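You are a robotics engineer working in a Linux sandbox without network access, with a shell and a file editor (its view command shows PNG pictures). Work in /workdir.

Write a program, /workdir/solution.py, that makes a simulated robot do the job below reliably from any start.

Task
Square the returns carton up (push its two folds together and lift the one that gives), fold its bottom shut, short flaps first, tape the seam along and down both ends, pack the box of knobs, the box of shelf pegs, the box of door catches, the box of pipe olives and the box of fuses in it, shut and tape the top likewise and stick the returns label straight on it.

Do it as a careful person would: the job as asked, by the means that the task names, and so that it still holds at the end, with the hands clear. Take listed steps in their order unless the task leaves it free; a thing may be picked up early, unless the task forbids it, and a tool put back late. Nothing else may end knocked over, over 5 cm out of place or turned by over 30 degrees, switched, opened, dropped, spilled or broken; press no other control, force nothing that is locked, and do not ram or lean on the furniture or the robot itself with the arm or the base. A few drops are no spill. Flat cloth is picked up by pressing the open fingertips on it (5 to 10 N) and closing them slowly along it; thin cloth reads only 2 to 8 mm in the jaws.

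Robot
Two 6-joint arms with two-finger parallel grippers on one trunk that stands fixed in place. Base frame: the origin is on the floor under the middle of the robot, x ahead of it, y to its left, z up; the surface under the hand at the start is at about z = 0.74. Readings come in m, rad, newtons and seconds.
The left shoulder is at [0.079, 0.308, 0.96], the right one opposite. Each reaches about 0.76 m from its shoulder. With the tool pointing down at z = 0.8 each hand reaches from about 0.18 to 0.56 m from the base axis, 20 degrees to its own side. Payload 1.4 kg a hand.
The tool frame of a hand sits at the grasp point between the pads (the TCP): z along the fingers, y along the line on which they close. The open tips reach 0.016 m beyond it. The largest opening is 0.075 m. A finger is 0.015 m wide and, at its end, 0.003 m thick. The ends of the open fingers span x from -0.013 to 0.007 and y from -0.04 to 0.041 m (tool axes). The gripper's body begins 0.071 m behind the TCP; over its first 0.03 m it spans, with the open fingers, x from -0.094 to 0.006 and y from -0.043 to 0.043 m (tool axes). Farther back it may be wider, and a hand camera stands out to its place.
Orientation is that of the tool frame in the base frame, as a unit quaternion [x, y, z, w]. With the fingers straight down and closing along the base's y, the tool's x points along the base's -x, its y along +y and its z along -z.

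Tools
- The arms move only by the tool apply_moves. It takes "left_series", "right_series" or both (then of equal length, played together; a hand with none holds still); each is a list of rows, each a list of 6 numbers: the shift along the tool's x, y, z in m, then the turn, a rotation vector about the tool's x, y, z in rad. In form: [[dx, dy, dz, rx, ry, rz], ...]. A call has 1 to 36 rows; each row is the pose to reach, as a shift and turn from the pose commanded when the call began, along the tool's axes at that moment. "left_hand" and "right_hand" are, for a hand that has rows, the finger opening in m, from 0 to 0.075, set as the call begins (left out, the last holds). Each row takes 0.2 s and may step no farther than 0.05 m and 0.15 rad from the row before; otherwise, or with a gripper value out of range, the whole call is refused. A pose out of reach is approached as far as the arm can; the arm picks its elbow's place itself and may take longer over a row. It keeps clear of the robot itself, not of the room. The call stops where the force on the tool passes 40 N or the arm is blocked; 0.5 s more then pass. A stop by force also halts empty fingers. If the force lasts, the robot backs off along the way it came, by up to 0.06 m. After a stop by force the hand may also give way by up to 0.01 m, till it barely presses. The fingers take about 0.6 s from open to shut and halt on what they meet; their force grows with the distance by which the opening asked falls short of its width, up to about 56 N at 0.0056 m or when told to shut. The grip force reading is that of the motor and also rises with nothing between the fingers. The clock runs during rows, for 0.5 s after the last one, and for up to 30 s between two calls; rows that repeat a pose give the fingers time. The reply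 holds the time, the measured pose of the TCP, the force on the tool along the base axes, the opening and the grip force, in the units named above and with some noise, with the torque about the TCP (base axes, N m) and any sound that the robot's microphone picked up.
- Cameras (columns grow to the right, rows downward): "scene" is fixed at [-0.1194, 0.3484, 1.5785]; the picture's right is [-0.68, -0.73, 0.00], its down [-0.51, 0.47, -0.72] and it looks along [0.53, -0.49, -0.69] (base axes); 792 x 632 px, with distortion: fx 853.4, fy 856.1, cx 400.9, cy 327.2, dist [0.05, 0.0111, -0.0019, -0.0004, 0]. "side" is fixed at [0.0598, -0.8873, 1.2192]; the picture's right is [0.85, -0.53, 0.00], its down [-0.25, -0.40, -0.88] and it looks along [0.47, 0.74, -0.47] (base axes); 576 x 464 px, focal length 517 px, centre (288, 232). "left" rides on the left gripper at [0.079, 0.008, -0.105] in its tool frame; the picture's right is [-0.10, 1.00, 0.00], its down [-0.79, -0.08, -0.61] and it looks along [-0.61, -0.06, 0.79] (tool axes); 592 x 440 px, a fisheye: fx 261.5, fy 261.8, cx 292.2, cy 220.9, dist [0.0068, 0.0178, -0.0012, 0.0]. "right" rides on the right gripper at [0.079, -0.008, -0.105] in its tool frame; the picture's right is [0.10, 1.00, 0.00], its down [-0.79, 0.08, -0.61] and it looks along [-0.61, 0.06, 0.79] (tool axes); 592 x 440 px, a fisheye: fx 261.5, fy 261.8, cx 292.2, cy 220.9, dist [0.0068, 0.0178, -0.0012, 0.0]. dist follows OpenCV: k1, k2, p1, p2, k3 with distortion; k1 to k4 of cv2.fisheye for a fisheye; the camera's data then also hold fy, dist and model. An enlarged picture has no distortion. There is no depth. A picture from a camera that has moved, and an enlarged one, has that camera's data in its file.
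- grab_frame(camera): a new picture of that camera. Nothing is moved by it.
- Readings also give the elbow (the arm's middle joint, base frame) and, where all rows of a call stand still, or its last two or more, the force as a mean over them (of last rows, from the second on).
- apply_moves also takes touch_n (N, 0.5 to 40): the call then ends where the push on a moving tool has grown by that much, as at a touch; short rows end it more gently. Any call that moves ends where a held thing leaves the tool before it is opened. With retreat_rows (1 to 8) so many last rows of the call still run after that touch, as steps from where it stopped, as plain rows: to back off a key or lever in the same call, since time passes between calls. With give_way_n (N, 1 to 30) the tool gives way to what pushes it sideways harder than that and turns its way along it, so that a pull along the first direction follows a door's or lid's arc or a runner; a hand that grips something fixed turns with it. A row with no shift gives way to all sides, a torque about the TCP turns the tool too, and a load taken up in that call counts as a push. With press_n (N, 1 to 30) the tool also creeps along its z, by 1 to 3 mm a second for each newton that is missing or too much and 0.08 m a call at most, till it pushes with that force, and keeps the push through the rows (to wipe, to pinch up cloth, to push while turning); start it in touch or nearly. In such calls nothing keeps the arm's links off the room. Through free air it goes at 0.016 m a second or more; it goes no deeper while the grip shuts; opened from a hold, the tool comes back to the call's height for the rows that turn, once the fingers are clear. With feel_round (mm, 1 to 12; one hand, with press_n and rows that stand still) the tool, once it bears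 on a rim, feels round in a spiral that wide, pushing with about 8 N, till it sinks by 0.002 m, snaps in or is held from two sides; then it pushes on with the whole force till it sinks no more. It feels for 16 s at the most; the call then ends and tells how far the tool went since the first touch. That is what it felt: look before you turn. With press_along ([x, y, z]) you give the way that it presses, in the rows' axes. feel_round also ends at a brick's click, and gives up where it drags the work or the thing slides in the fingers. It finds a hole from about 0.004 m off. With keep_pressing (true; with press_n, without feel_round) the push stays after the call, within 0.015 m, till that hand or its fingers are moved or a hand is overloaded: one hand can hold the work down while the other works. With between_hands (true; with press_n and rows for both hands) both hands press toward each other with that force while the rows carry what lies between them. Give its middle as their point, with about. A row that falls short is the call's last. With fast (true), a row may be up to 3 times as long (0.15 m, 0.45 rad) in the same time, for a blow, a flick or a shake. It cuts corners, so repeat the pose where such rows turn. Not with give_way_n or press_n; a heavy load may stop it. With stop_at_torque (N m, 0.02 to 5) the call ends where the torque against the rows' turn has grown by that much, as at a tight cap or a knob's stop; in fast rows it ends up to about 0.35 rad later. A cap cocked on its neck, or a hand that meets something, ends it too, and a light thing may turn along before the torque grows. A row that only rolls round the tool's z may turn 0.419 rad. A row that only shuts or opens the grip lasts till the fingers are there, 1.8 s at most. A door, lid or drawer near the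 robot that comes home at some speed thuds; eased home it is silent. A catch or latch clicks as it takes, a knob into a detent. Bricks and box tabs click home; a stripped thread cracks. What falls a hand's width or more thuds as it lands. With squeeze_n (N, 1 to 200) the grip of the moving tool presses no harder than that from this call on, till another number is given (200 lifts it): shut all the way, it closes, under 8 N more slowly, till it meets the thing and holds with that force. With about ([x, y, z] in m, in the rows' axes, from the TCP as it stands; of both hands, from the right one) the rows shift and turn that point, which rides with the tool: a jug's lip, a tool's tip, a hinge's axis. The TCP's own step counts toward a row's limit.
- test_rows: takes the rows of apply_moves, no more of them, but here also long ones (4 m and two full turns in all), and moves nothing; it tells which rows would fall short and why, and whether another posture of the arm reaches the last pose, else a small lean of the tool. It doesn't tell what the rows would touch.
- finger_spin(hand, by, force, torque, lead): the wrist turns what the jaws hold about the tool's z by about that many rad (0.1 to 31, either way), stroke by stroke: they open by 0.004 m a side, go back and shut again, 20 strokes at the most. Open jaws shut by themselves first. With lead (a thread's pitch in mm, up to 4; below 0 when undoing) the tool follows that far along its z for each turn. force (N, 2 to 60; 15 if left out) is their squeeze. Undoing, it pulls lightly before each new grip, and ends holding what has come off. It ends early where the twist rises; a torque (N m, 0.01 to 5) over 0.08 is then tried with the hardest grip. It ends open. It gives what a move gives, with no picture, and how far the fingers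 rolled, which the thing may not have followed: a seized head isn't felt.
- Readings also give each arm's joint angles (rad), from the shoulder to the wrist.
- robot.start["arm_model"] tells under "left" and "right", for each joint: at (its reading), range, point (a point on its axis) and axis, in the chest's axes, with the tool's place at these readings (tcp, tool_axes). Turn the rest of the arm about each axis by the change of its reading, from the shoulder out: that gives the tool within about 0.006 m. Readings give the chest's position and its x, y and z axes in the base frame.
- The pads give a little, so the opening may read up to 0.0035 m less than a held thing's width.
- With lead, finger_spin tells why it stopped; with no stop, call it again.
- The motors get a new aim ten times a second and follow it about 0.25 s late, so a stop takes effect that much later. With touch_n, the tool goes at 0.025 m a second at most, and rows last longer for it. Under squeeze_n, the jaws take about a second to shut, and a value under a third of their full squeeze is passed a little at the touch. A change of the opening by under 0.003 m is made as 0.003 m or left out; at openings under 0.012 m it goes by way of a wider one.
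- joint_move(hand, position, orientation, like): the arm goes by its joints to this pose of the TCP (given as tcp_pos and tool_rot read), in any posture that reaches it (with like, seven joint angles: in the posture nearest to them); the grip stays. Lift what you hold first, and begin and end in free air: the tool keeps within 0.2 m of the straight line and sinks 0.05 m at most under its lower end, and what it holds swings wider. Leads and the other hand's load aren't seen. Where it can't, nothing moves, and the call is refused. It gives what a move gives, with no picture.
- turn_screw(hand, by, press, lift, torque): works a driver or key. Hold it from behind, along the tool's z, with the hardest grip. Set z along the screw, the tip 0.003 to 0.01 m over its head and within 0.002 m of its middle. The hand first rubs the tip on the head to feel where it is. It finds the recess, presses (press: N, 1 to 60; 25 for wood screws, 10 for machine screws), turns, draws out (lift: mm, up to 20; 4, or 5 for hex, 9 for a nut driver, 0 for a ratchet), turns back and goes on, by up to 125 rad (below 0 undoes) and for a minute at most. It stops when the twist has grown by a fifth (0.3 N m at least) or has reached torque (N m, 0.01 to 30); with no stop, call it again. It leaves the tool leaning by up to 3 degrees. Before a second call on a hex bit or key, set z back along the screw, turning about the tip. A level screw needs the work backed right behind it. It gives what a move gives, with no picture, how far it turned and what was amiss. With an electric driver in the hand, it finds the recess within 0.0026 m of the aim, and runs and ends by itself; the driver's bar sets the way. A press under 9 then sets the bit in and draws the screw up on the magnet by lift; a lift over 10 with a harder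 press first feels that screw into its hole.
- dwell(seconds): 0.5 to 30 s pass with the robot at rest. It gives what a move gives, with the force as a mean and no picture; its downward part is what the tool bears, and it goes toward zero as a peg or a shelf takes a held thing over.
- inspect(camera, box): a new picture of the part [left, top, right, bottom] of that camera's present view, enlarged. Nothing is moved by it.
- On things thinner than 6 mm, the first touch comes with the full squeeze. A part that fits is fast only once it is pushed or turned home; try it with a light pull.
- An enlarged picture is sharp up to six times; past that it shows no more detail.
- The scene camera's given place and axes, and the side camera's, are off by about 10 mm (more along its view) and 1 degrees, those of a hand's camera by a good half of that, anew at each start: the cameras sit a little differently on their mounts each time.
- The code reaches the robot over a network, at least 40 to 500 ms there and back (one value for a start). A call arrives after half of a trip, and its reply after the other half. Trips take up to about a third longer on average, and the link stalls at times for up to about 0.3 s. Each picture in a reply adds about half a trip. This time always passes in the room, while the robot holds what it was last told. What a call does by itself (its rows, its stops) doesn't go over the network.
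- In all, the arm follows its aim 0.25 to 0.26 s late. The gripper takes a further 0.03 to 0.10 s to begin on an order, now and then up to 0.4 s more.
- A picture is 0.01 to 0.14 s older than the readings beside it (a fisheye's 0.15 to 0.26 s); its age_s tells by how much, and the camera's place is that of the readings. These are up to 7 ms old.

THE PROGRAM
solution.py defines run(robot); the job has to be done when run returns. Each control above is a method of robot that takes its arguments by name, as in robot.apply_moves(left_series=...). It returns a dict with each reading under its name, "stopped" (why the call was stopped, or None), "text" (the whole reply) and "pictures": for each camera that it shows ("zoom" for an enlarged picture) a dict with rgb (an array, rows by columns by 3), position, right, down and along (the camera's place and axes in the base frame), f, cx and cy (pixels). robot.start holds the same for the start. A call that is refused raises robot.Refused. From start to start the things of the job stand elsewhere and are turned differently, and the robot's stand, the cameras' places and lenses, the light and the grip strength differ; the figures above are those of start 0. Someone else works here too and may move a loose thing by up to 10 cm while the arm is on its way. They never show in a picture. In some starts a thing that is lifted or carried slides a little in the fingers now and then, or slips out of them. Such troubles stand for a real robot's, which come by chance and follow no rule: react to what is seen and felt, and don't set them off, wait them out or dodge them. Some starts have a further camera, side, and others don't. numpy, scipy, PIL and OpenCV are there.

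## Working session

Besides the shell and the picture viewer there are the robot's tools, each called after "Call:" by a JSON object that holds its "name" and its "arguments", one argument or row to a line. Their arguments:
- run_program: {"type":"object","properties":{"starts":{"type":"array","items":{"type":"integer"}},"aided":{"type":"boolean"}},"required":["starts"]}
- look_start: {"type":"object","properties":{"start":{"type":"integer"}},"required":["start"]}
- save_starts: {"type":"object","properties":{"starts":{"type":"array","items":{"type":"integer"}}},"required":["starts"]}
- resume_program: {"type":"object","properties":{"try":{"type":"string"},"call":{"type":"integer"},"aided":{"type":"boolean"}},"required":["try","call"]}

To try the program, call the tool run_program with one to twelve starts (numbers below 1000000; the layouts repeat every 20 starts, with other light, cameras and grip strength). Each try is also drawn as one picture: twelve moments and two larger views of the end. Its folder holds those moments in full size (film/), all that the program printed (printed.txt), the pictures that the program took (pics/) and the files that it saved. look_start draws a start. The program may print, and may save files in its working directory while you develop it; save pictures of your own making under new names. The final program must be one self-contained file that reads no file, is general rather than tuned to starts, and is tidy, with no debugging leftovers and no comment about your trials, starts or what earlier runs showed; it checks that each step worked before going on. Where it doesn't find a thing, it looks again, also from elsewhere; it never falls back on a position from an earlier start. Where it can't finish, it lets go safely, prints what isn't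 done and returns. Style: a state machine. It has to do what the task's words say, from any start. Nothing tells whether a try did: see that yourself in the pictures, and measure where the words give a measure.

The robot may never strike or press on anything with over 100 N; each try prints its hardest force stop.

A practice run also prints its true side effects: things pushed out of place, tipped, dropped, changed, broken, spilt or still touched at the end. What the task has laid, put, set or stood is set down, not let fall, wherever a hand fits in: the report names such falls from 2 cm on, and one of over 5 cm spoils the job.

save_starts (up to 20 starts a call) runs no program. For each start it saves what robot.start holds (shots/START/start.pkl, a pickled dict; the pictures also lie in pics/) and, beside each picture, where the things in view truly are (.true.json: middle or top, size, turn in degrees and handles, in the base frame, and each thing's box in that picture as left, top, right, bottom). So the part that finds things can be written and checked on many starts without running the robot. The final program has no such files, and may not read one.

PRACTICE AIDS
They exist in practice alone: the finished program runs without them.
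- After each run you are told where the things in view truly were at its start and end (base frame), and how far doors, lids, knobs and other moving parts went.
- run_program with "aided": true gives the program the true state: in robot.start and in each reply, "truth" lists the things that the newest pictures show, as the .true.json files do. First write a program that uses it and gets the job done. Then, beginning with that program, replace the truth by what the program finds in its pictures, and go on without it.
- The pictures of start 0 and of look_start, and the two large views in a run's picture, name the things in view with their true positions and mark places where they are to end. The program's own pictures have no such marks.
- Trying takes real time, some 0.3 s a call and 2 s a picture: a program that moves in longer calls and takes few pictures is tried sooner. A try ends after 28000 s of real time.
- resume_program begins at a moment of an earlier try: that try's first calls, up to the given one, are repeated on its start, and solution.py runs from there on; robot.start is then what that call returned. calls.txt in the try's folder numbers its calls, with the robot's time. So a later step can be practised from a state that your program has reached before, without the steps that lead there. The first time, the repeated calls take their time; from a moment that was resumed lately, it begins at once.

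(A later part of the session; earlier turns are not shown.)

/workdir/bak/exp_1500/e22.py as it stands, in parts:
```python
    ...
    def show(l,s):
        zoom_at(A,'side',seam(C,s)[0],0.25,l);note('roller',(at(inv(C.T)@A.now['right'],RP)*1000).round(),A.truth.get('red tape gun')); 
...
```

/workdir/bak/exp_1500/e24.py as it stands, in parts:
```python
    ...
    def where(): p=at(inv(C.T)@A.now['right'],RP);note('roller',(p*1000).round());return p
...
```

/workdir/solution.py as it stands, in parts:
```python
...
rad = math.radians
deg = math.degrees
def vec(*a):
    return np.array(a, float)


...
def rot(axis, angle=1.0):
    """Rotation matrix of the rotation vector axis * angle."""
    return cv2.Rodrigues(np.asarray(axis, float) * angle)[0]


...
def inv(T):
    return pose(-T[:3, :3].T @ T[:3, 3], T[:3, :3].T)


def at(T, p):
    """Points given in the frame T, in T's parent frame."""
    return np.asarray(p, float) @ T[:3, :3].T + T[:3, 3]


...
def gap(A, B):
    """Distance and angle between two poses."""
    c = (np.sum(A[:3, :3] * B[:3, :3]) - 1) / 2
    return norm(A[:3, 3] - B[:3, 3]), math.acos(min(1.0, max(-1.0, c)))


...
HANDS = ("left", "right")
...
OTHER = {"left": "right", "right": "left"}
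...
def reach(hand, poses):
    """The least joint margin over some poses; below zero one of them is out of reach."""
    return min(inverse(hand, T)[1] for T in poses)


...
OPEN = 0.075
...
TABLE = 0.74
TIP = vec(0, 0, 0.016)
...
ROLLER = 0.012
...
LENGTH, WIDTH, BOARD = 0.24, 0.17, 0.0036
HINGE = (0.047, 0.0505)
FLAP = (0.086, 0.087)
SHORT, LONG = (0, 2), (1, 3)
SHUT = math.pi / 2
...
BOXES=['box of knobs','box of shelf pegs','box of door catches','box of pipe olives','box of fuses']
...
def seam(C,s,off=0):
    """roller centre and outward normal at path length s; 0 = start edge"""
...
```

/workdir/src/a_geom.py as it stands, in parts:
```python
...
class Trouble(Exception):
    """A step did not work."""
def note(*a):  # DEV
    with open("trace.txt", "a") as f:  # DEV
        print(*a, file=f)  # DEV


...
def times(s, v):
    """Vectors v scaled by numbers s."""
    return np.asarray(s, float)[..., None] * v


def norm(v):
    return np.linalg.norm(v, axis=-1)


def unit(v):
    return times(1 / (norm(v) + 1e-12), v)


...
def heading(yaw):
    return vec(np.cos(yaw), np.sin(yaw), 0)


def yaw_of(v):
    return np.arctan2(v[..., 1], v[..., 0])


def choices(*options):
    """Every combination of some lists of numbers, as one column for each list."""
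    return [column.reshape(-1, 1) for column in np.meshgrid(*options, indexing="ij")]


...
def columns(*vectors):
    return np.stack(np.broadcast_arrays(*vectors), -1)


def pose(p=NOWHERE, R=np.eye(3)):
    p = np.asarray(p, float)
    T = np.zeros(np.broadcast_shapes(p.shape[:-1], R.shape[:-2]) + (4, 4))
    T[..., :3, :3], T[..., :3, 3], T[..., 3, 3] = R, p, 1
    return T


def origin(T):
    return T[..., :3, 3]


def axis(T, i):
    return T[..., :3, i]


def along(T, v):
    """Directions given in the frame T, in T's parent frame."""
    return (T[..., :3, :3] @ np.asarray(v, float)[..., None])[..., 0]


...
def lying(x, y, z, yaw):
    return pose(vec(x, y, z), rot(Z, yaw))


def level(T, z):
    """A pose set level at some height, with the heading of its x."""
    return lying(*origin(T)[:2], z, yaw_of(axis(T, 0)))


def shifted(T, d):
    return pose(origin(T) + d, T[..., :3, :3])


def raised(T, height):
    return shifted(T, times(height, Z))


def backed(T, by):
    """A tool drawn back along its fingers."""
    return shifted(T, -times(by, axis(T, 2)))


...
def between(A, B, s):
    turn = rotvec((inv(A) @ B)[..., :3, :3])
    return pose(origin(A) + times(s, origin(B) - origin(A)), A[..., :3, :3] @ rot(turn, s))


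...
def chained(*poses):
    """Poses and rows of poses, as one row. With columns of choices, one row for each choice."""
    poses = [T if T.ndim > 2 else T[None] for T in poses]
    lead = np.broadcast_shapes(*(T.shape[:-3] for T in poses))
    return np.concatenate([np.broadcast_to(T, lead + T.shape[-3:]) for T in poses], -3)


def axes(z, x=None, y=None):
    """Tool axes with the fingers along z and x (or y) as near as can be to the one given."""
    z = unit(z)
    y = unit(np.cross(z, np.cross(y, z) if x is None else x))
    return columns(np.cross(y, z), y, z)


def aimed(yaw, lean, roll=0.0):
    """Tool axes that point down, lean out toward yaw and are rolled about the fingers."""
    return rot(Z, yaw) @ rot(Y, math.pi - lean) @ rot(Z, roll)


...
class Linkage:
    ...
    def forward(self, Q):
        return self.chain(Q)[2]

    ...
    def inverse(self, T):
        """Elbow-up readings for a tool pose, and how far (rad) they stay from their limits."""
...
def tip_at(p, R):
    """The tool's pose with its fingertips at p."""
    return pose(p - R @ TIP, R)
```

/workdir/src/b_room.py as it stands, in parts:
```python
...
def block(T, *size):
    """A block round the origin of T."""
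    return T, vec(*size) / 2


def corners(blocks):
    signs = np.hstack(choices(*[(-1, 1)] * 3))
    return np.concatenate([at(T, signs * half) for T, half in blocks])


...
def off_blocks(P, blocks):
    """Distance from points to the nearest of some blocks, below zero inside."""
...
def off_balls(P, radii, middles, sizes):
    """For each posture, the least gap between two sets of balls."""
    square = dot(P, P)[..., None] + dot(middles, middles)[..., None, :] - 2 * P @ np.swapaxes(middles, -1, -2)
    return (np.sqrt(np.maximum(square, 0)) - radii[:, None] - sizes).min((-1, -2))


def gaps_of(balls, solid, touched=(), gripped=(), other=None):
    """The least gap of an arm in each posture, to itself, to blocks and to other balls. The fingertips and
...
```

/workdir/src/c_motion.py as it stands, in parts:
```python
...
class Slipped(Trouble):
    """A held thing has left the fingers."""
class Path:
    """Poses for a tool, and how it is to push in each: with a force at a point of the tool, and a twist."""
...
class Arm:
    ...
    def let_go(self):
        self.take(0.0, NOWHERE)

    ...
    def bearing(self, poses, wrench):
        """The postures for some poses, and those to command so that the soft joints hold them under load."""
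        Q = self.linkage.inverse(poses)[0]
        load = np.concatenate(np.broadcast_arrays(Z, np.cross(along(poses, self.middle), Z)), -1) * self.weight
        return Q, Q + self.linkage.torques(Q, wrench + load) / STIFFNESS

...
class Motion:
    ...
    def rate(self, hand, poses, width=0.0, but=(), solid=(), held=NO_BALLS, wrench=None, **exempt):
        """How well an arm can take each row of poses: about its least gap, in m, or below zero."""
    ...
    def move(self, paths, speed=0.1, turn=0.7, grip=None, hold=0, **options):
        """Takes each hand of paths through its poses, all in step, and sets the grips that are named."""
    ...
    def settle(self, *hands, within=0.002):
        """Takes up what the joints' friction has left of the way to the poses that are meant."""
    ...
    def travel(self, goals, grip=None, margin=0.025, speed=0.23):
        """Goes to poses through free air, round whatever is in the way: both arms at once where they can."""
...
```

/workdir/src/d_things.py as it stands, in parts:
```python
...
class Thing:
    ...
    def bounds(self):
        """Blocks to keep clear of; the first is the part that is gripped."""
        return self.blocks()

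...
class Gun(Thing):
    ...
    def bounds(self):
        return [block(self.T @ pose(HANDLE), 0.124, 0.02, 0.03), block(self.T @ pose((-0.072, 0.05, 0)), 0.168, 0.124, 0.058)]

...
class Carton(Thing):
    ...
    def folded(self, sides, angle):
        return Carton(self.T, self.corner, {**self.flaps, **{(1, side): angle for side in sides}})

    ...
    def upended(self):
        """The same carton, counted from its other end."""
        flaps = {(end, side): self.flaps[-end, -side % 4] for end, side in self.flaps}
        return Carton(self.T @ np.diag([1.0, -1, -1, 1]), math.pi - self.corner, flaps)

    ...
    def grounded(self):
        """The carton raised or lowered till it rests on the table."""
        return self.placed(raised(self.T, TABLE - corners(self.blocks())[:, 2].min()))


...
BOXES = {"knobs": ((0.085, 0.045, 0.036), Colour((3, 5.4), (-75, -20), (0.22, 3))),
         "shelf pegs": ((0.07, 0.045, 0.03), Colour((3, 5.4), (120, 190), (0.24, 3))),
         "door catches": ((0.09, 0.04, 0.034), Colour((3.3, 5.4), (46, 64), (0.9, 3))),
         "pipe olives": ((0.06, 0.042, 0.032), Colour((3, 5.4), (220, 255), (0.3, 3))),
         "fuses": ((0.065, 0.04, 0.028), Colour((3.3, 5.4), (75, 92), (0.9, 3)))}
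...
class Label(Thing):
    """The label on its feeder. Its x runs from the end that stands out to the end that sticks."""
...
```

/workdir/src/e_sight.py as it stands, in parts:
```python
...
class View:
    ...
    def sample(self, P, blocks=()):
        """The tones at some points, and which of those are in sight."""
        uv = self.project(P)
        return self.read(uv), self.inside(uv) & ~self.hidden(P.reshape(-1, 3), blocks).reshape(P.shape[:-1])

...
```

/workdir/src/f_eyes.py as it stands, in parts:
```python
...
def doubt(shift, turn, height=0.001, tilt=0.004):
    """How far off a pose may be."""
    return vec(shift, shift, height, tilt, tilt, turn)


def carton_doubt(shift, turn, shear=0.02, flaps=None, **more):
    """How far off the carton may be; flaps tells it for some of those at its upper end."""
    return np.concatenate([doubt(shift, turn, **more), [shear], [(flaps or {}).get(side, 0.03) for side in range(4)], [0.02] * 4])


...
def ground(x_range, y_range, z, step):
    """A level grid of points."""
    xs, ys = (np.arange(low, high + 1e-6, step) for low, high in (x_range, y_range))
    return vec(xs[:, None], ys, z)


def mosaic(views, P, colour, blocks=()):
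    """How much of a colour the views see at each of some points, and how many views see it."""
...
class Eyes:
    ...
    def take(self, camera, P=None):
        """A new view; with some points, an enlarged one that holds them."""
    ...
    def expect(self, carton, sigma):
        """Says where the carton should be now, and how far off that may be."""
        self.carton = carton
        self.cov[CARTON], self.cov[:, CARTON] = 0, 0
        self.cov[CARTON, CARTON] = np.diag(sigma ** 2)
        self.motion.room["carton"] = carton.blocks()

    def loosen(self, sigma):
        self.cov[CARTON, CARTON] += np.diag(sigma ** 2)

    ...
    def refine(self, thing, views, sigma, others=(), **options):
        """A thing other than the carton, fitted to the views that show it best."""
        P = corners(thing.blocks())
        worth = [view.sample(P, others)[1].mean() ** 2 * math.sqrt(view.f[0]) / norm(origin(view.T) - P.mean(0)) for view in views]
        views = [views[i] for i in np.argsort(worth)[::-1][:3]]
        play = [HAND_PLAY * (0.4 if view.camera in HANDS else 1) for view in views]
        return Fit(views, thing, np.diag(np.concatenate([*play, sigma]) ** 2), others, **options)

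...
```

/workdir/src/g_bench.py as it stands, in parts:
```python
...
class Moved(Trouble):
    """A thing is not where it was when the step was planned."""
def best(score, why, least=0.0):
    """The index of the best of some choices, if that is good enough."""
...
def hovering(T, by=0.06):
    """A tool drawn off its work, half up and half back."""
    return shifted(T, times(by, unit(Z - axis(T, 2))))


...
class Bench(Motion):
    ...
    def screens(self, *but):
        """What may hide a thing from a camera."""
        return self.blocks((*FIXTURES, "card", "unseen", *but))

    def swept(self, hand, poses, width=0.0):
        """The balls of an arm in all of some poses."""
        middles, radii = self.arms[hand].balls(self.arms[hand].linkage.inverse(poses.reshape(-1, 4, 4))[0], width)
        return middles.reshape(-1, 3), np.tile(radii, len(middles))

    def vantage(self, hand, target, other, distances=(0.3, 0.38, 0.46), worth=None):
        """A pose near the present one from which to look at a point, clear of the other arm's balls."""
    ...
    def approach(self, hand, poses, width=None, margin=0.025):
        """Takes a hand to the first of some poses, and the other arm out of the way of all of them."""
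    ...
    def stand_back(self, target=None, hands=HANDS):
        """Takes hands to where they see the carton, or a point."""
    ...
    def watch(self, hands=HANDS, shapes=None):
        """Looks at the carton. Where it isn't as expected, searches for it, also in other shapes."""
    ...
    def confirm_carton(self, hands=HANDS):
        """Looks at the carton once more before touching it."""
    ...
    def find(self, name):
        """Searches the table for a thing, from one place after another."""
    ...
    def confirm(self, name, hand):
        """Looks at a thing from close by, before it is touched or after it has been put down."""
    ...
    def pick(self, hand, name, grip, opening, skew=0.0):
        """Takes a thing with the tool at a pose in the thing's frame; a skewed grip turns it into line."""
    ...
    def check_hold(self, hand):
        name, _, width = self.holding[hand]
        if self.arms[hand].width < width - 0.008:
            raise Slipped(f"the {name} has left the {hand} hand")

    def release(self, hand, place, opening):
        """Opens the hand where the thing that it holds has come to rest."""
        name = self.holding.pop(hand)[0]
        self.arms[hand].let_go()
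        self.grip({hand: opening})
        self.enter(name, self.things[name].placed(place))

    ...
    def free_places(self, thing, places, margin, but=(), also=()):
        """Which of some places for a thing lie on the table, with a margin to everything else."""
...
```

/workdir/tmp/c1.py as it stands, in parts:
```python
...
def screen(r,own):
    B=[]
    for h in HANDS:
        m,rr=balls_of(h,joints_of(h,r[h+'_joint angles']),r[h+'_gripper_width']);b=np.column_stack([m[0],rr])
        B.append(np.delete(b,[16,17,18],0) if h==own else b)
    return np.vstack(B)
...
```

```bash
cd /workdir && cat > src/i_boxes.py <<'E'


# ----------------------------------------------------------------------------
# The small boxes: out of the way first, into the carton later.
# ----------------------------------------------------------------------------
ANY_LEAN, UPRIGHT = rad([0, 15, 28, 40, 50]), rad([0, 6, 12])
BITE = 0.018

# Three boxes go side by side and two on top of them, all in the middle of the carton, where the short
# flaps don't reach. For each: its place across the carton, the box under it, and the hand's lean off the wall.
STOWAGE = {"knobs": (0.051, None, rad(12)), "shelf pegs": (-0.003, None, 0.0), "door catches": (-0.054, None, rad(-13)),
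           "pipe olives": (0.044, "knobs", rad(7)), "fuses": (-0.046, "door catches", rad(-8))}


def box_grips(box, leans, lengthwise=False, skews=(0,)):
    """Tool poses in a box's frame, the skews that they are taken with, and the opening for them."""
    yaw, lean, roll, skew = choices(vec(0, math.pi) + lengthwise * SHUT, leans, (0, math.pi), skews)
    keep = ((lean > 0) | (roll == 0))[:, 0]
    grips = pose(vec(0, 0, box.size[2] / 2 - BITE + TIP[2] * np.cos(lean)), aimed(yaw, lean, roll))
    return grips[keep], skew[keep], min(OPEN, box.size[1 - lengthwise] + 0.024)


def lean_of(T):
    return np.arccos(np.clip(-T[..., 2, 2], -1, 1))


class Boxing(Surveying):
    def rate_grips(self, hand, name, poses, opening, but=(), solid=()):
        """How well a hand can come down on a box in each of some poses."""
        return self.rate(hand, chained(hovering(poses, 0.06), poses), opening, ("table", name, *but), solid,
                         touched=self.room["table"])

    def ways_to_pick(self, hand, name, leans, plain=False):
        """The best few ways for a hand to take a box, as (score, grip, opening, skew)."""
        box, ways = self.things[name], []
        for lengthwise in (False, True)[:1 if plain or box.size[0] > 0.066 else 2]:
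            grips, skews, opening = box_grips(box, leans, lengthwise, rad([0, -18, 18]))
            room = self.rate_grips(hand, name, box.T @ pose(R=rot(Z, skews)) @ grips, opening)
            score = np.minimum(room, 0.012) - 0.003 * (lean_of(grips) + 3 * np.abs(skews) + lengthwise)[:, 0]
            ways += [(score[k], grips[k, 0], opening, skews[k, 0]) for k in np.flatnonzero(room > 0.001)]
        return sorted(ways, key=lambda way: -way[0])

    def reach_of(self, hand, name, places, leans, **room):
        """How well a hand could take a box from each of some places."""
        grips, _, opening = box_grips(self.things[name], leans)
        poses = (places[:, None, None] @ grips).reshape(-1, 1, 4, 4)
        return self.rate_grips(hand, name, poses, opening, **room).reshape(len(places), -1).max(1)

    def spots(self, name, margin, **room):
        """Free places on the table for a box."""
        box, ((front, _), (_, left)) = self.things[name], self.table
        x, y, yaw = choices(np.arange(front + 0.03, 0.62, 0.02), np.arange(-0.12, left, 0.02), rad(np.arange(0, 180, 30)))
        places = lying(x, y, origin(box.T)[2], yaw)[:, 0]
        return places[self.free_places(box, places, margin, **room)]

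    def plan_shuttle(self, name, places, worth):
        """The best way to take a box to one of some places with one hand, as (score, hand, way, place)."""
        order = np.argsort(-worth)[:150]
        order = order[worth[order] > 0]
        places = np.concatenate([places[order], places[order] @ pose(R=rot(Z, math.pi))])
        plans = [(-1, None, None, None)]
        for hand in HANDS * bool(len(order)):
            for way in self.ways_to_pick(hand, name, ANY_LEAN)[:8]:
                room = self.rate_grips(hand, name, (places @ way[1])[:, None], way[2])
                score = np.where(room > 0.003, way[0] + np.minimum(room, 0.015) + np.tile(worth[order], 2) + 0.1, -1)
                plans.append((score.max(), hand, way, places[np.argmax(score)]))
        return max(plans, key=lambda plan: plan[0])

    def shuttle(self, name, plan):
        _, hand, (_, grip, opening, skew), place = plan
        note(f"  shuttle {name} by {hand} lean {deg(lean_of(grip)):.0f} skew {deg(skew):.0f} to", origin(place).round(3), deg(yaw_of(axis(place, 0))).round())  # DEV
        self.pick(hand, name, grip, opening, skew)
        self.put(hand, place, opening)

    def loose_boxes(self):
        return [name for name in BOXES if name in self.room]

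    def make_room(self, zone, standing, but=()):
        """Moves the boxes out of some blocks, to where they can be taken while the carton stands as given."""
        later = {"but": ["carton"], "solid": standing.blocks()}

        def in_the_way(name):
            here = self.things[name].T[None]
            return not self.free_places(self.things[name], here, 0.005, self.room, zone, anywhere=True)[0] or max(
                self.reach_of(hand, name, here, ANY_LEAN, but=["carton", *BOXES], solid=later["solid"])[0] for hand in HANDS) < 0.002

        for _ in range(len(BOXES) + 2):
            waiting = [name for name in self.loose_boxes() if name not in but and in_the_way(name)]
            if not waiting:
                return
            for margin, name in [(margin, name) for margin in (0.028, 0.016) for name in waiting]:
                places = self.spots(name, margin, but=[name], also=zone)
                packer, helper = (self.reach_of(hand, name, places, leans, **later)
                                  for hand, leans in (("right", UPRIGHT[::2]), ("left", ANY_LEAN[::2])))
                worth = np.where(packer > 0.004, 0.05, 0.04) * (np.maximum(packer, helper) > 0.004)
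                plan = self.plan_shuttle(name, places, worth + 0.02 * (origin(places)[:, 1] - 0.3) * (worth > 0))
                if plan[0] > 0:
                    self.shuttle(name, plan)
                    break
            else:
                raise Trouble(f"there is no way to move the {waiting[0]} aside")

    def slot(self, name):
        """Where a box is to lie, in the carton's frame."""
        across, under, _ = STOWAGE[name]
        floor = BOARD / 2 - HINGE[0] + (BOXES[under][0][2] if under else 0)
        return pose((0, across, floor + BOXES[name][0][2] / 2))

    def load(self):
        """The blocks of the boxes that are in the carton."""
        return [block(self.carton.T @ T, *BOXES[name][0]) for name, T in self.packed.items()]

    def lowering(self, name, grip):
        """Tool poses from over the flaps down to a box's place, for the box lying either way round."""
        across, _, lean = STOWAGE[name]
        size, slot = self.things[name].size, self.slot(name)
        half, pitch = choices((0, math.pi), np.linspace(-0.21, 0.21, 8 - 1))
        sink = np.array([0, 0.55, 0.8, 1])
        lift = (size[1] * abs(math.sin(lean)) + size[0] * np.abs(np.sin(pitch))) / 2
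        top = HINGE[1] + FLAP + size[2] / 2 + 0.022
        p = vec(0, np.interp(sink, (0, 0.55, 1), (0.3, 0.6, 1)) * across, top + sink * (origin(slot)[2] + lift - top))
        R = rot(X, lean * np.interp(sink, (0, 0.55, 1), (0, 0.45, 1))) @ rot(Y, pitch) @ rot(Z, half)
        return self.carton.T @ pose(p, R) @ grip, np.abs(pitch[:, 0])

    def plan_packing(self, name, ways):
        """The best of some ways to take a box such that the right hand can set it in the carton, or None."""
        plans = []
        for way in ways:
            poses, pitch = self.lowering(name, way[1])
            room = self.rate("right", poses, self.things[name].size[1], gripped=self.carton.blocks(), but=["carton"])
            score = np.where(room > -0.008, way[0] + np.minimum(room, 0.005) - 0.03 * pitch + 0.1, -1)
            plans.append((score.max(), way, int(np.argmax(score)), room[np.argmax(score)]))
        plan = max(plans, key=lambda plan: plan[0], default=(-1,))
        note("  packing", name, round(plan[0], 4), plan[2:])  # DEV
        return plan[1:3] if plan[0] > 0 else None

    def relay(self, name):
        """Brings a box to where the right hand can take it upright, and other boxes away from there if need be."""
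        for but in ([name], self.loose_boxes()):
            places = self.spots(name, 0.02, but=but)
            room = self.reach_of("right", name, places, UPRIGHT[:1], but=but)
            crowd = np.minimum(off_blocks(origin(places), self.blocks(set(self.room) - {*BOXES} | {name})), 0.09)
            plan = self.plan_shuttle(name, places, (room > 0.004) * (np.minimum(room, 0.015) + 0.2 * crowd + 0.01))
            if plan[0] > 0:
                return self.shuttle(name, plan)
        if not (room > 0.004).any():
            raise Trouble(f"the {name} can't be brought within reach")
        spot = places[np.argmax(np.where(room > 0.004, crowd, -1))]
        self.make_room([block(spot, *self.things[name].size + 0.04)], self.carton, [name])
        raise Moved("room had to be made first")

    def pack(self, name):
        """Sets one box in its place in the carton."""
        plan = self.plan_packing(name, self.ways_to_pick("right", name, UPRIGHT, plain=True))
        if plan is None:
            self.relay(name)
            plan = self.plan_packing(name, self.ways_to_pick("right", name, UPRIGHT, plain=True))
        if plan is None:
            raise Trouble(f"the right hand can't pack the {name}")
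        (_, grip, opening, skew), k = plan
        self.pick("right", name, grip, opening, skew)
        self.approach("right", self.lowering(name, grip)[0][k], margin=0.018)
        self.confirm_carton()
        self.check_hold("right")
        poses, width = self.lowering(name, grip)[0][k], self.things[name].size[1]
        self.move({"right": chained(poses[:3], between(poses[2], poses[3], 0.6))})
        self.settle("right")
        self.move({"right": raised(poses[3], -0.003)}, speed=0.04, hold=1)
        short = origin(self.arms["right"].now)[2] - origin(poses[3])[2]
        note(f"  {name} short by {short:.4f}")  # DEV
        if short > 0.016:
            self.move({"right": poses[::-1]})
            raise Trouble(f"the {name} has met something in the carton")
        self.release("right", self.carton.T @ self.slot(name), width + 0.007)
        del self.room[name]
        self.packed[name] = self.slot(name)
        self.move({"right": chained(backed(poses[3], 0.025), poses[1::-1])})
        self.check_packed(name)

    def check_packed(self, name):
        """Looks into the carton for a box."""
        box = self.things[name].placed(self.carton.T @ self.packed.pop(name))
        hiding = [*self.carton.blocks(), *self.load()]
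        self.stand_back(origin(box.T), ["right"], steep=True)
        view = self.eyes.take("right")
        P = at(self.carton.T, ground((-0.11, 0.11), (-0.08, 0.08), origin(self.slot(name))[2] + box.size[2] / 2, 0.004))
        shown = mosaic([view], P, box.colour, hiding)[0].sum() * 0.004 ** 2 / (box.size[0] * box.size[1])
        fit = self.eyes.refine(box, [view], doubt(0.005, 0.08, 0.003, 0.03), hiding, starts=(16, 1))
        self.show(f"packed {name} shown {shown:.2f}", [view], fit)  # DEV
        if shown < 0.1:
            self.find(name)
            raise Slipped(f"the {name} isn't in the carton")
        self.packed[name] = inv(self.carton.T) @ (fit.thing.T if fit.share > 0.4 else box.T)
E
cat > src/j_carton.py <<'E'


# ----------------------------------------------------------------------------
# Making up the carton: squaring it, standing it on end, folding its flaps and turning it over.
# ----------------------------------------------------------------------------
def standing_carton(site):
    """The open tube on its flaps, at a place on the table."""
    return Carton(site).grounded()


def fold_fingers(carton, angle, shift, left_lean, left_out, right_out, place, force=0.0, steep=None, off=0.0):
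    """Both closed hands at the folds of a lying carton whose corners stand at some angles (degrees).
    Gives for each hand its poses and its push."""
    u = heading(yaw_of(axis(carton.T, 0)))
    v = np.cross(Z, u)
    foot = origin(carton.wall(3)) * (1, 1, 0) + (TABLE + BOARD) * Z + times(shift, u) + times(place, v)
    left_fold = foot - LENGTH / 2 * u
    right_fold = foot + LENGTH / 2 * u + WIDTH * (times(np.cos(rad(angle)), u) + times(np.sin(rad(angle)), Z))

    def leaning(lean, out):
        return axes(times(np.sin(rad(lean)), u) + times(out, v) - times(np.cos(rad(lean)), Z), x=-v)

    R = leaning(np.interp(angle, (2, 20, 45, 90, 120), (-2, -2, 10, 32, 38)), right_out)
    deep = np.interp(angle, (2, 14, 45, 100), (0.007, 0.012, 0.02, 0.028))
    right = tip_at(right_fold - times(0.003 + 0.2 * deep + off, R[..., 1]) + times(deep, R[..., 2]), R)
    R = leaning(left_lean + (45 - left_lean) * np.interp(angle, (14, 100), (0, 1)), left_out)
    left = tip_at(left_fold - times(0.004 + off, u) + times(np.interp(angle, (45, 70), (0, 0.009)), Z), R)
    down = rad(np.interp(angle, (0, 60, 105), (0, 24.6, 69)) if steep is None else steep)
    push = times(force, -times(np.cos(down), u) - times(np.sin(down), Z))
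    stay = times(-dot(push, u), u) - times(np.interp(angle, (30, 60), (3, 0)) * (np.asarray(force) > 0), Z)
    return {"left": (left, stay), "right": (right, push)}


def flap_pinch(slant, face, place, back=0.0):
    """The tool on a flap's edge, in the flap's frame: slanted in its plane, at a place along it."""
    z = vec(np.sin(slant), 0, -np.cos(slant))
    return pose(vec(place, 0, FLAP - 0.012) - times(back, z), axes(z, y=times(face, Y)))


def flap_pinches(side, slants):
    half = (WIDTH, LENGTH)[side % 2] / 2 - 0.02
    slant, face, share = choices(rad(slants), (1, -1), (0, -0.5, 0.5, 1))
    place = np.where(share == 1, -np.sign(slant), share) * half
    return flap_pinch(slant, face, place), (0.002 * np.abs(slant) + 0.03 * np.abs(place))[:, 0]


def apart(carton, side):
    """A carton's blocks but for one upper flap, and that flap."""
    blocks = carton.blocks()
    flap = blocks.pop(3 * side + 1)
    return blocks, [flap]


def flap_tips(carton, side, angles):
    """Where a fingertip bears on the outside of a flap."""
    return at(carton.flap(side, rad(angles)), (0, -0.004, 0.066))


class Folding(Boxing):
    def off_course(self, hand):
        arm = self.arms[hand]
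        return origin(arm.now) - origin(arm.goal)

    def choose_site(self):
        """Chooses where the carton is worked on: near the place that suits the arms best, clear of fixed things."""
        (front, _), _ = self.table
        x, y, yaw = choices(np.arange(0.36, 0.52, 0.01), np.arange(-0.23, -0.09, 0.01), rad(np.arange(-75, -44, 5)))
        sites = lying(x, y, TABLE, yaw)
        foot = at(sites, vec(*choices((-1, 1), (-1, 1)), 0)[:, 0] * (LENGTH / 2, WIDTH / 2, 0))
        swing = at(sites, ground((-0.13, 0.13), (-0.11, 0.16), 0.05, 0.02).reshape(-1, 3))
        fixed = off_blocks(swing, self.blocks((*FIXTURES, "carton", *BOXES))).min(1)
        cost = (np.abs(x - 0.39) + 0.7 * np.abs(y + 0.18 - 0.3 * (x - 0.39)) + 0.1 * np.abs(yaw + rad(58)))[:, 0]
        cost += 5 * np.maximum(front - 0.015 - foot[..., 0].min(1), 0) + 5 * np.maximum(0.015 - fixed, 0)
        self.site = sites[np.argmin(cost), 0]
        note("site", origin(self.site).round(3), deg(yaw_of(axis(self.site, 0))).round(), cost.min().round(3))  # DEV

    def keep_out(self):
        """Where no box may lie while the carton is squared, stood up and turned over."""
        wall = level(self.carton.wall(3) @ pose(R=rot(X, -SHUT)), TABLE)
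        way = between(wall @ pose((0.03, 0.03, 0)), self.site, np.linspace(0.3, 1, 4))
        return [block(wall @ pose((-LENGTH / 2 - 0.02, 0, 0)), 0.05, 0.07, 0.2), *(block(T, 0.26, 0.19, 0.2) for T in way),
                block(self.site @ pose((0, 0.02, 0)), 0.28, 0.25, 0.2)]

    def plan_squaring(self):
        """How far the carton is shifted, how the fingers lean, and where along the folds they bear."""
        carton, others = self.carton, self.blocks((*FIXTURES, "carton"))
        u = axis(carton.T, 0)
        shifts = np.arange(0, 0.13, 0.02)
        bent = Carton(carton.T, rad(140))
        bent = bent.placed(shifted(bent.T, origin(carton.wall(3)) - origin(bent.wall(3))))
        P = np.concatenate([at(T, vec(*choices(*[np.linspace(-1, 1, 9)] * 2), 0)[:, 0, [0, 2, 1]] * half)
                            for T, half in bent.blocks()[6:9]])
        room = off_blocks(P + times(shifts, u)[:, None], others).min(1)
        shift = shifts[np.argmax(np.minimum(room, 0.02) - 0.01 * np.abs(shifts - 0.02))]
        left_lean, left_out, right_out, place = choices((25, 33, 41), (0.1, 0.3, 0.5), (0.1, 0.25, 0.4, 0.55), (0, -0.025, 0.025))
        angle = np.array([2, 45, 70, 105, 137])
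        fingers = fold_fingers(carton, angle, shift * np.interp(angle, (70, 105), (0, 1)), left_lean, left_out, right_out,
                               place, vec(16, 7, 5.5, 5.5, 6))
        scores = []
        for hand, (poses, push) in fingers.items():
            poses, push = (v[..., :4 + (hand == "right"), :] for v in (poses.reshape(*poses.shape[:2], 16), push))
            poses = poses.reshape(*poses.shape[:2], 4, 4)
            scores.append(self.rate(hand, poses, but=("table", "carton"), touched=(), gripped=self.room["table"],
                                    wrench=np.concatenate([push, 0 * push], -1)))
        score = np.minimum(np.min(scores, 0), 0.012) - (0.0002 * (left_lean - 25) + 0.004 * (left_out + right_out) + 0.08 * np.abs(place))[:, 0]
        k = best(score + 0.01, "square the carton")
        note("  squaring", shift, left_lean[k], left_out[k], right_out[k], place[k], scores[0][k].round(3), scores[1][k].round(3))  # DEV
        return shift, [v[k, 0] for v in (left_lean, left_out, right_out, place)]

    def open_out(self):
        """Pushes the flat carton's folds together, lifts the right one, and bends the corners well past square."""
        shift, style = self.plan_squaring()

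        def fingers(angle, force=0.0, hands=HANDS, **more):
            angle = np.atleast_1d(angle).astype(float)
            moved = shift * (1 if "steep" in more else np.interp(angle, (70, 105), (0, 1)))
            found = fold_fingers(carton, angle, moved, *style, force, **more)
            return {hand: Path(*found[hand]) for hand in hands}

        carton = self.carton
        self.travel({hand: raised(path.poses[0], 0.05) for hand, path in fingers(2, off=0.014).items()}, dict.fromkeys(HANDS, 0))
        self.confirm_carton()
        carton = self.carton
        self.move({hand: raised(path.poses, vec(0.03, 0.005)) for hand, path in fingers(2, off=0.014).items()})
        self.settle(*HANDS)
        self.move({hand: raised(path.poses, -0.002) for hand, path in fingers(2, off=0.01).items()}, speed=0.05)
        self.move(fingers(2, 3), speed=0.05)
        self.move(fingers(2, 16), speed=0.06, turn=0.3)
        for angles in (np.linspace(4, 45, 22), np.linspace(48, 105, 20)):
            self.move(fingers(angles, np.minimum(16, 5 / np.sin(rad(np.minimum(angles, 65))))), speed=0.05)
            if norm(self.off_course("right")) > 0.06:
                raise Trouble("the right finger has lost the fold")
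        left, u = self.arms["left"].now, axis(carton.T, 0)
        self.move({"left": chained(shifted(left, 0.02 * (Z - u)), shifted(left, 0.14 * Z - 0.1 * u))})
        self.overbend(lambda angles, force: fingers(angles, force, ["right"], steep=75), 105, 137)
        return shifted(carton.wall(3), shift * u)

    def overbend(self, finger, start, most):
        self.move(finger(np.arange(start, most + 1, 4), 6), speed=0.05, hold=10)
        angles = np.arange(most, 84, -4)
        self.move(finger(angles, np.interp(angles, (90, most), (0, 6))), speed=0.06)
        self.move({"right": shifted(self.arms["right"].goal, 0.05 * Z + 0.03 * axis(self.carton.T, 0))})

    def bend_further(self):
        """Bends a tube that has sprung back too far past square once more."""
        carton, (_, style) = self.carton, self.plan_squaring()
        start = deg(carton.corner)

        def finger(angles, force, off=0.0):
            return {"right": Path(*fold_fingers(carton, np.atleast_1d(angles), 0, *style, force, 75, off)["right"])}

        self.approach("right", hovering(finger(start, 0, 0.012)["right"].poses, 0.05), 0)
        self.move(finger(start, 0, 0.012))
        self.overbend(finger, start, 141)
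        return carton.wall(3)

    def lying_tube(self, wall, corner):
        tube = Carton(self.carton.T, corner)
        return tube.placed(shifted(tube.T, origin(wall) - origin(tube.wall(3))))

    def square(self):
        wall = self.open_out() if self.carton.corner < rad(45) else self.bend_further()
        shapes = [self.lying_tube(wall, corner) for corner in (rad(85), rad(65), FLAT)]
        self.eyes.expect(shapes[0], carton_doubt(0.012, 0.06, 0.08))
        self.stand_back()
        self.watch(shapes=shapes)
        if self.carton.corner < rad(78):
            raise Trouble("the carton isn't square")

    def tipping(self, tilt, low, high):
        """The lying tube's poses as it is tipped onto its far end by some angles (degrees) and carried to the site."""
        edge = vec(0, -WIDTH / 2 - BOARD, -HINGE[1] - FLAP)
        start = lying(*at(self.carton.T, edge)[:2], TABLE, yaw_of(axis(self.carton.T, 0)))
        s = np.clip((tilt - low) / (high - low), 0, 1)
        foot = raised(between(start, self.site @ pose(edge * Y), s), np.interp(s, (0, 0.2, 0.8, 1), (0, 0.015, 0.015, 0)))
        return foot @ pose(R=rot(X, rad(90 - tilt))) @ pose(-edge)

    def stand(self):
        """Stands the tube on its top flaps, by its uppermost bottom flap. That is pinched for the middle part
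        of the way; before and after, it lies loosely between the fingers."""
        def hands(grip, tilt, low, high):
            flap = inv(self.carton.T) @ self.carton.flap(1, self.carton.flaps[1, 1])
            turned, placed = (self.tipping(t, low, high) @ flap @ grip for t in (np.clip(tilt, low, high), tilt))
            return pose(origin(placed), turned[..., :3, :3])

        grips, cost = flap_pinches(1, np.arange(-60, 61, 10))
        plans = []
        for hand, low, high in [(hand, low, high) for hand in HANDS for low in (15, 28) for high in (70, 80)]:
            room = 1
            for tilt in (0, low, (low + high) / 2, high, 90):
                poses = hands(grips, np.array([tilt], float), low, high)
                solid, flap = apart(self.carton.placed(self.tipping(tilt, low, high)), 1)
                poses = chained(backed(poses, 0.045), poses) if tilt in (0, 90) else poses
                room = np.minimum(room, self.rate(hand, poses, 0.04, ["carton"], solid, gripped=flap))
            score = np.minimum(room, 0.015) - 1.5 * cost + 0.0001 * (high - low)
            plans.append((score.max(), hand, grips[np.argmax(score), 0], low, high))
        _, hand, grip, low, high = plans[best(np.array([plan[0] for plan in plans]), "stand the carton up")]
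        note("  stand", hand, low, high, origin(grip).round(3), axis(grip, 2).round(2))  # DEV

        def poses(*tilts):
            return hands(grip, np.hstack(tilts).astype(float), low, high)

        self.approach(hand, chained(backed(poses(0), 0.05), poses(0, low, (low + high) / 2, high, 90)), 0.06)
        self.confirm_carton()
        self.move({hand: chained(backed(poses(0), 0.03), poses(0))}, speed=0.08)
        self.move({hand: poses(3)}, speed=0.03, grip={hand: 0.022})
        self.move({hand: poses(np.linspace(3, low, 6))}, speed=0.06, grip={hand: 0}, squeeze_n=10)
        self.pinch(hand)
        self.arms[hand].take(CARTON_WEIGHT, at(inv(poses(low)[0]), origin(self.tipping(low, low, high))))
        self.move({hand: poses(np.linspace(low, high, 11)[1:-1])}, turn=0.5)
        self.arms[hand].let_go()
        self.move({hand: poses(high)}, speed=0.04)
        self.move({hand: poses(np.linspace(high, 90, 6))}, speed=0.06, grip={hand: 0.024})
        self.move({hand: backed(poses(90), 0.045)}, speed=0.06, grip={hand: 0.06})
        shapes = [Carton(self.tipping(90, low, high), self.carton.corner), self.carton]
        self.eyes.expect(shapes[0], carton_doubt(0.012, 0.08, 0.06, dict.fromkeys(LONG, 0.1)))
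        self.stand_back()
        self.watch(shapes=shapes)
        if not self.on_end():
            raise Trouble("the carton hasn't stayed on end")

    def on_end(self):
        return axis(self.carton.T, 2)[2] > 0.9

    def pinch(self, hand):
        self.grip({hand: 0}, squeeze_n=40)
        if not 0.0009 < self.arms[hand].width < 0.008:
            raise Trouble(f"the {hand} hand has missed the flap")

    def plan_pinch(self, side, cartons, why):
        """The hand and the grip that can follow a flap through some states of the carton."""
        grips, cost = flap_pinches(side, np.arange(-90, 91, 10))
        plans = []
        for hand in HANDS:
            room = 1
            for carton in cartons:
                poses = carton.flap(side, carton.flaps[1, side]) @ grips
                solid, flap = apart(carton, side)
                poses = chained(backed(poses, 0.045), poses) if carton is cartons[0] else poses
                room = np.minimum(room, self.rate(hand, poses, 0.03, ["carton"], solid + self.load(), gripped=flap))
            score = np.minimum(room, 0.015) - cost
            plans.append((score.max() + 0.006, hand, grips[np.argmax(score), 0]))
        plan = max(plans, key=lambda plan: plan[0])
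        note("  pinch", why, side, plan[1], round(plan[0], 4), origin(plan[2]).round(3), axis(plan[2], 2).round(2))  # DEV
        return plan

    def take_flap(self, hand, side, grip, later):
        """Pinches a flap, with the other arm clear of the poses that are to follow."""
        def pinching():
            return self.carton.flap(side, self.carton.flaps[1, side]) @ grip

        self.approach(hand, chained(backed(pinching(), 0.045), later), 0.05)
        self.confirm_carton()
        self.move({hand: chained(backed(pinching(), 0.03), pinching())}, speed=0.08)
        self.pinch(hand)

    def centre(self):
        """Draws the carton to the site by a long flap, unless it is there."""
        def at_site(share=1.0):
            return self.carton.placed(between(self.carton.T, raised(self.site, origin(self.carton.T)[2] - TABLE), share))

        for _ in range(3):
            distance, angle = gap(self.carton.T, at_site().T)
            if distance < 0.028 and angle < rad(11):
                return
            plans = [(*self.plan_pinch(side, [self.carton, at_site(0.5), at_site()], "centre"), side) for side in LONG]
            _, hand, grip, side = plans[best(np.array([plan[0] for plan in plans]), "draw the carton into place")]
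            self.take_flap(hand, side, grip, at_site().flap(side, self.carton.flaps[1, side]) @ grip)
            way = np.array([at_site(s).flap(side, self.carton.flaps[1, side]) @ grip for s in np.linspace(0, 1, 6)])
            self.move({hand: way}, speed=0.06, turn=0.4, hold=1)
            self.move({hand: backed(way[-1], 0.045)}, speed=0.06, grip={hand: 0.05})
            self.eyes.expect(at_site(), carton_doubt(0.01, 0.06, 0.04, {side: 0.1}))
            self.watch()

    def crease(self, side, angle, rest, down, twist):
        """Pinches a flap and turns it in by some angle, so that its crease gives."""
        start = self.carton.flaps[1, side]
        score, hand, grip = self.plan_pinch(side, [self.carton.folded([side], a) for a in np.linspace(start, angle, 3)], "crease")
        best(np.array([score]), "fold a flap")
        self.take_flap(hand, side, grip, self.carton.flap(side, np.linspace(start, angle, 3)) @ grip)
        hinge = axis(self.carton.hinge(side), 0)
        poses = self.carton.flap(side, np.linspace(self.carton.flaps[1, side], angle, 12)[1:]) @ grip
        self.move({hand: Path(poses, -down * Z, NOWHERE, -twist * hinge)}, speed=0.05, turn=0.45, hold=3)
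        loose = self.carton.flap(side, rest) @ grip
        self.move({hand: loose}, speed=0.06, grip={hand: 0.05})
        self.move({hand: backed(loose, 0.045)})
        self.eyes.expect(self.carton.folded([side], rest), carton_doubt(0.008, 0.06, 0.05, {side: 0.15}))
        self.watch()

    def plan_push(self, sides, angles):
        """For each hand, the tool axes with which its fingertip can push its flap through some angles."""
        carton, found = self.carton, {}
        R = aimed(*choices(rad(np.arange(-180, 180, 20)), rad(np.arange(10, 61, 10)), rad(np.arange(-180, 180, 30))))
        for hand, side in sides.items():
            poses = tip_at(flap_tips(carton, side, angles), R)
            room = self.rate(hand, backed(poses[:, :1], 0.05))
            for i, angle in enumerate(angles):
                bent = carton.folded(sides.values(), rad(angle + 8)).blocks()
                room = np.minimum(room, self.rate(hand, poses[:, i:i + 1], but=["carton"], touched=bent + self.load()))
            score = np.minimum(room, 0.015) + 0.004 * np.minimum(R[:, 0, :, 2] @ axis(carton.wall(side), 1), 0.5)
            keep = np.argsort(-score)[:120:2]
            arm = self.arms[hand]
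            found[hand] = R[keep, 0], score[keep], arm.balls(arm.linkage.inverse(poses[keep])[0], 0)
        (left, left_score, (P, radii)), (right, right_score, other) = found["left"], found["right"]
        room = np.array([off_balls(middles, radii, *other).min(-1) for middles in P])
        score = np.minimum(np.minimum.outer(left_score, right_score), room - 0.006) + 0.2 * np.add.outer(left_score, right_score)
        i, j = np.unravel_index(np.argmax(score), score.shape)
        return score[i, j], {"left": left[i], "right": right[j]}

    def push_pair(self, pair, most, rest):
        """Pushes two opposite flaps in together, to some angle (degrees), and lets them spring back."""
        start = deg(min(self.carton.flaps[1, side] for side in pair)) - 12
        sides = dict(zip(HANDS, sorted(pair, key=lambda side: -origin(self.carton.wall(side))[1])))
        score, R = self.plan_push(sides, np.linspace(start, min(most, 135), 4))
        best(np.array([score + 0.004]), "push two flaps in")

        def fingers(angles, force=0.0):
            return {hand: Path(tip_at(flap_tips(self.carton, side, angles), R[hand]),
                               times(force, axis(self.carton.flap(side, rad(angles)), 1))) for hand, side in sides.items()}

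        def reached():
            tips = [at(inv(self.carton.hinge(side)) @ self.arms[hand].now, TIP) for hand, side in sides.items()]
            note("    tips", [(round(deg(math.atan2(y, z)) + 3.5), round(math.hypot(y, z), 3)) for _, y, z in tips])  # DEV
            return min(deg(math.atan2(y, z)) for _, y, z in tips) + 3.5

        self.travel({hand: backed(path.poses[0], 0.045) for hand, path in fingers(vec(start)).items()}, dict.fromkeys(HANDS, 0))
        self.confirm_carton()
        self.move(fingers(vec(start)))
        aim, force = start, 4.0
        for _ in range(12):
            angle = reached()
            if angle > most - 4:
                break
            force = np.clip(force + 10 * rad(aim - angle - 4), 3, 10)
            angles = np.linspace(max(angle, aim - 10), min(most, angle + 30), 7)[1:]
            self.move(fingers(angles, force), speed=0.09)
            aim = angles[-1]
        self.move(fingers(vec(aim), force), hold=6)
        reached()  # DEV
        back = np.linspace(aim, rest - 25, 12)
        self.move(fingers(back, np.interp(back, (rest, aim), (0, 2))))
        self.move({hand: hovering(self.arms[hand].goal, 0.05) for hand in HANDS}, speed=0.15)
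        self.eyes.expect(self.carton.folded(pair, rad(rest)), carton_doubt(0.008, 0.06, 0.05, dict.fromkeys(pair, 0.1)))
        self.stand_back()
        self.watch()

    def least(self, pair):
        return deg(min(self.carton.flaps[1, side] for side in pair))

    def fold_short(self):
        """Folds the short flaps so far past shut that they stay level."""
        self.centre()
        for side in SHORT:
            if self.least([side]) < 12:
                self.crease(side, rad(45), rad(20), 4, 0.3)
        for most in (152, 162):
            if self.least(SHORT) < 84:
                self.push_pair(SHORT, most, 0.59 * most)
        if self.least(SHORT) < 80:
            raise Trouble("the short flaps don't stay down")

    def fold_long(self):
        """Folds the long flaps so far that one hand can hold both down."""
        self.centre()
        for side in LONG:
            if self.least([side]) < 28:
                self.crease(side, rad(76), rad(42), 5, 0.45)
        if self.least(LONG) < 28:
            raise Trouble("a long flap hasn't folded")
        if self.least(LONG) < 44:
            self.push_pair(LONG, 92, 52)
        if self.least(LONG) < 40:
            raise Trouble("the long flaps don't stay folded")

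    def turn_over(self):
        """Lifts the carton between two fingertips that lie below its middle, so that it swings round,
        carries it to the site and rolls it down onto its taped bottom."""
        carton = self.carton
        pivot = level(carton.T @ pose((0, -0.033, -0.032)), origin(carton.T)[2] - 0.032)
        up = pivot @ pose(vec(0, (0, 0.015, 0.035, 0.05), (0, 0.025, 0.045, 0.068)))
        arc = rad([-12, 0, 12, 24, 36, 46, 54])
        down = self.site @ pose(vec(0, 0.14 * np.sin(arc) - 0.087, 0.14 * np.cos(arc)))
        over = between(up[-1], level(down[0], origin(up[-1])[2]), vec(0.33, 0.66, 1))
        R = aimed(*choices(rad(np.arange(-180, 180, 15)), rad(np.arange(20, 81, 10)), rad(np.arange(-180, 180, 30))))

        def fingers(hand, R, lines, force=0.0, off=0.0):
            out = axis(lines, 0) * (1 if hand == "right" else -1)
            return tip_at(origin(lines) + out * (LENGTH / 2 + BOARD - 0.001 + off), R), -force * out + 0.55 * (force > 2) * Z

        chosen = {}
        for hand in HANDS:
            room = self.rate(hand, fingers(hand, R, chained(up[0], down[-1]), off=0.03)[0], but=["carton"])
            for line in (up[:1], up[-1:], over[-1:], down[-1:]):
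                poses, push = fingers(hand, R, line, 9)
                room = np.minimum(room, self.rate(hand, poses, but=["carton"], touched=[block(line[0], LENGTH + BOARD, 0.3, 0.3)],
                                                  wrench=np.hstack([push, 0 * push])))
            score = np.minimum(room, 0.012) + 0.01 * R[:, 0, :, 2] @ unit(push[0])
            chosen[hand] = R[best(np.where(room > 0, score, -1), "turn the carton over"), 0]

        def both(lines, force=0.0, off=0.0):
            return {hand: Path(*fingers(hand, chosen[hand], lines.reshape(-1, 4, 4), force, off)) for hand in HANDS}

        self.travel({hand: path.poses[0] for hand, path in both(up[0], off=0.03).items()}, dict.fromkeys(HANDS, 0))
        self.confirm_carton()
        up = level(self.carton.T, origin(carton.T)[2]) @ inv(level(carton.T, origin(carton.T)[2])) @ up
        self.move(both(up[0], off=0.01))
        self.settle(*HANDS)
        self.move(both(up[0]), speed=0.05)
        self.move(both(up[0], 9), speed=0.05)
        self.move(both(up[1:], 9), speed=0.04, hold=4)
        self.move(both(over, 9), speed=0.06)
        self.move(both(down, 9), speed=0.04)
        self.move(both(down[-1], off=0.03), speed=0.06)
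        upright = self.carton.upended().placed(self.site).grounded()
        tipped = [upright.placed(self.site @ pose(R=rot(X, k * SHUT))).grounded() for k in (1, -1)]
        self.eyes.expect(upright, carton_doubt(0.012, 0.06, 0.01, dict.fromkeys(range(4), 0.07)))
        self.stand_back()
        self.watch(shapes=[upright, *tipped, carton.upended()])
E
cat > src/k_tape.py <<'E'


# ----------------------------------------------------------------------------
# Taping. The right hand draws the gun over the carton from its +x end to its -x end, the handle leading,
# while the left hand holds the flaps and the carton down.
# ----------------------------------------------------------------------------
END = LENGTH / 2 + BOARD
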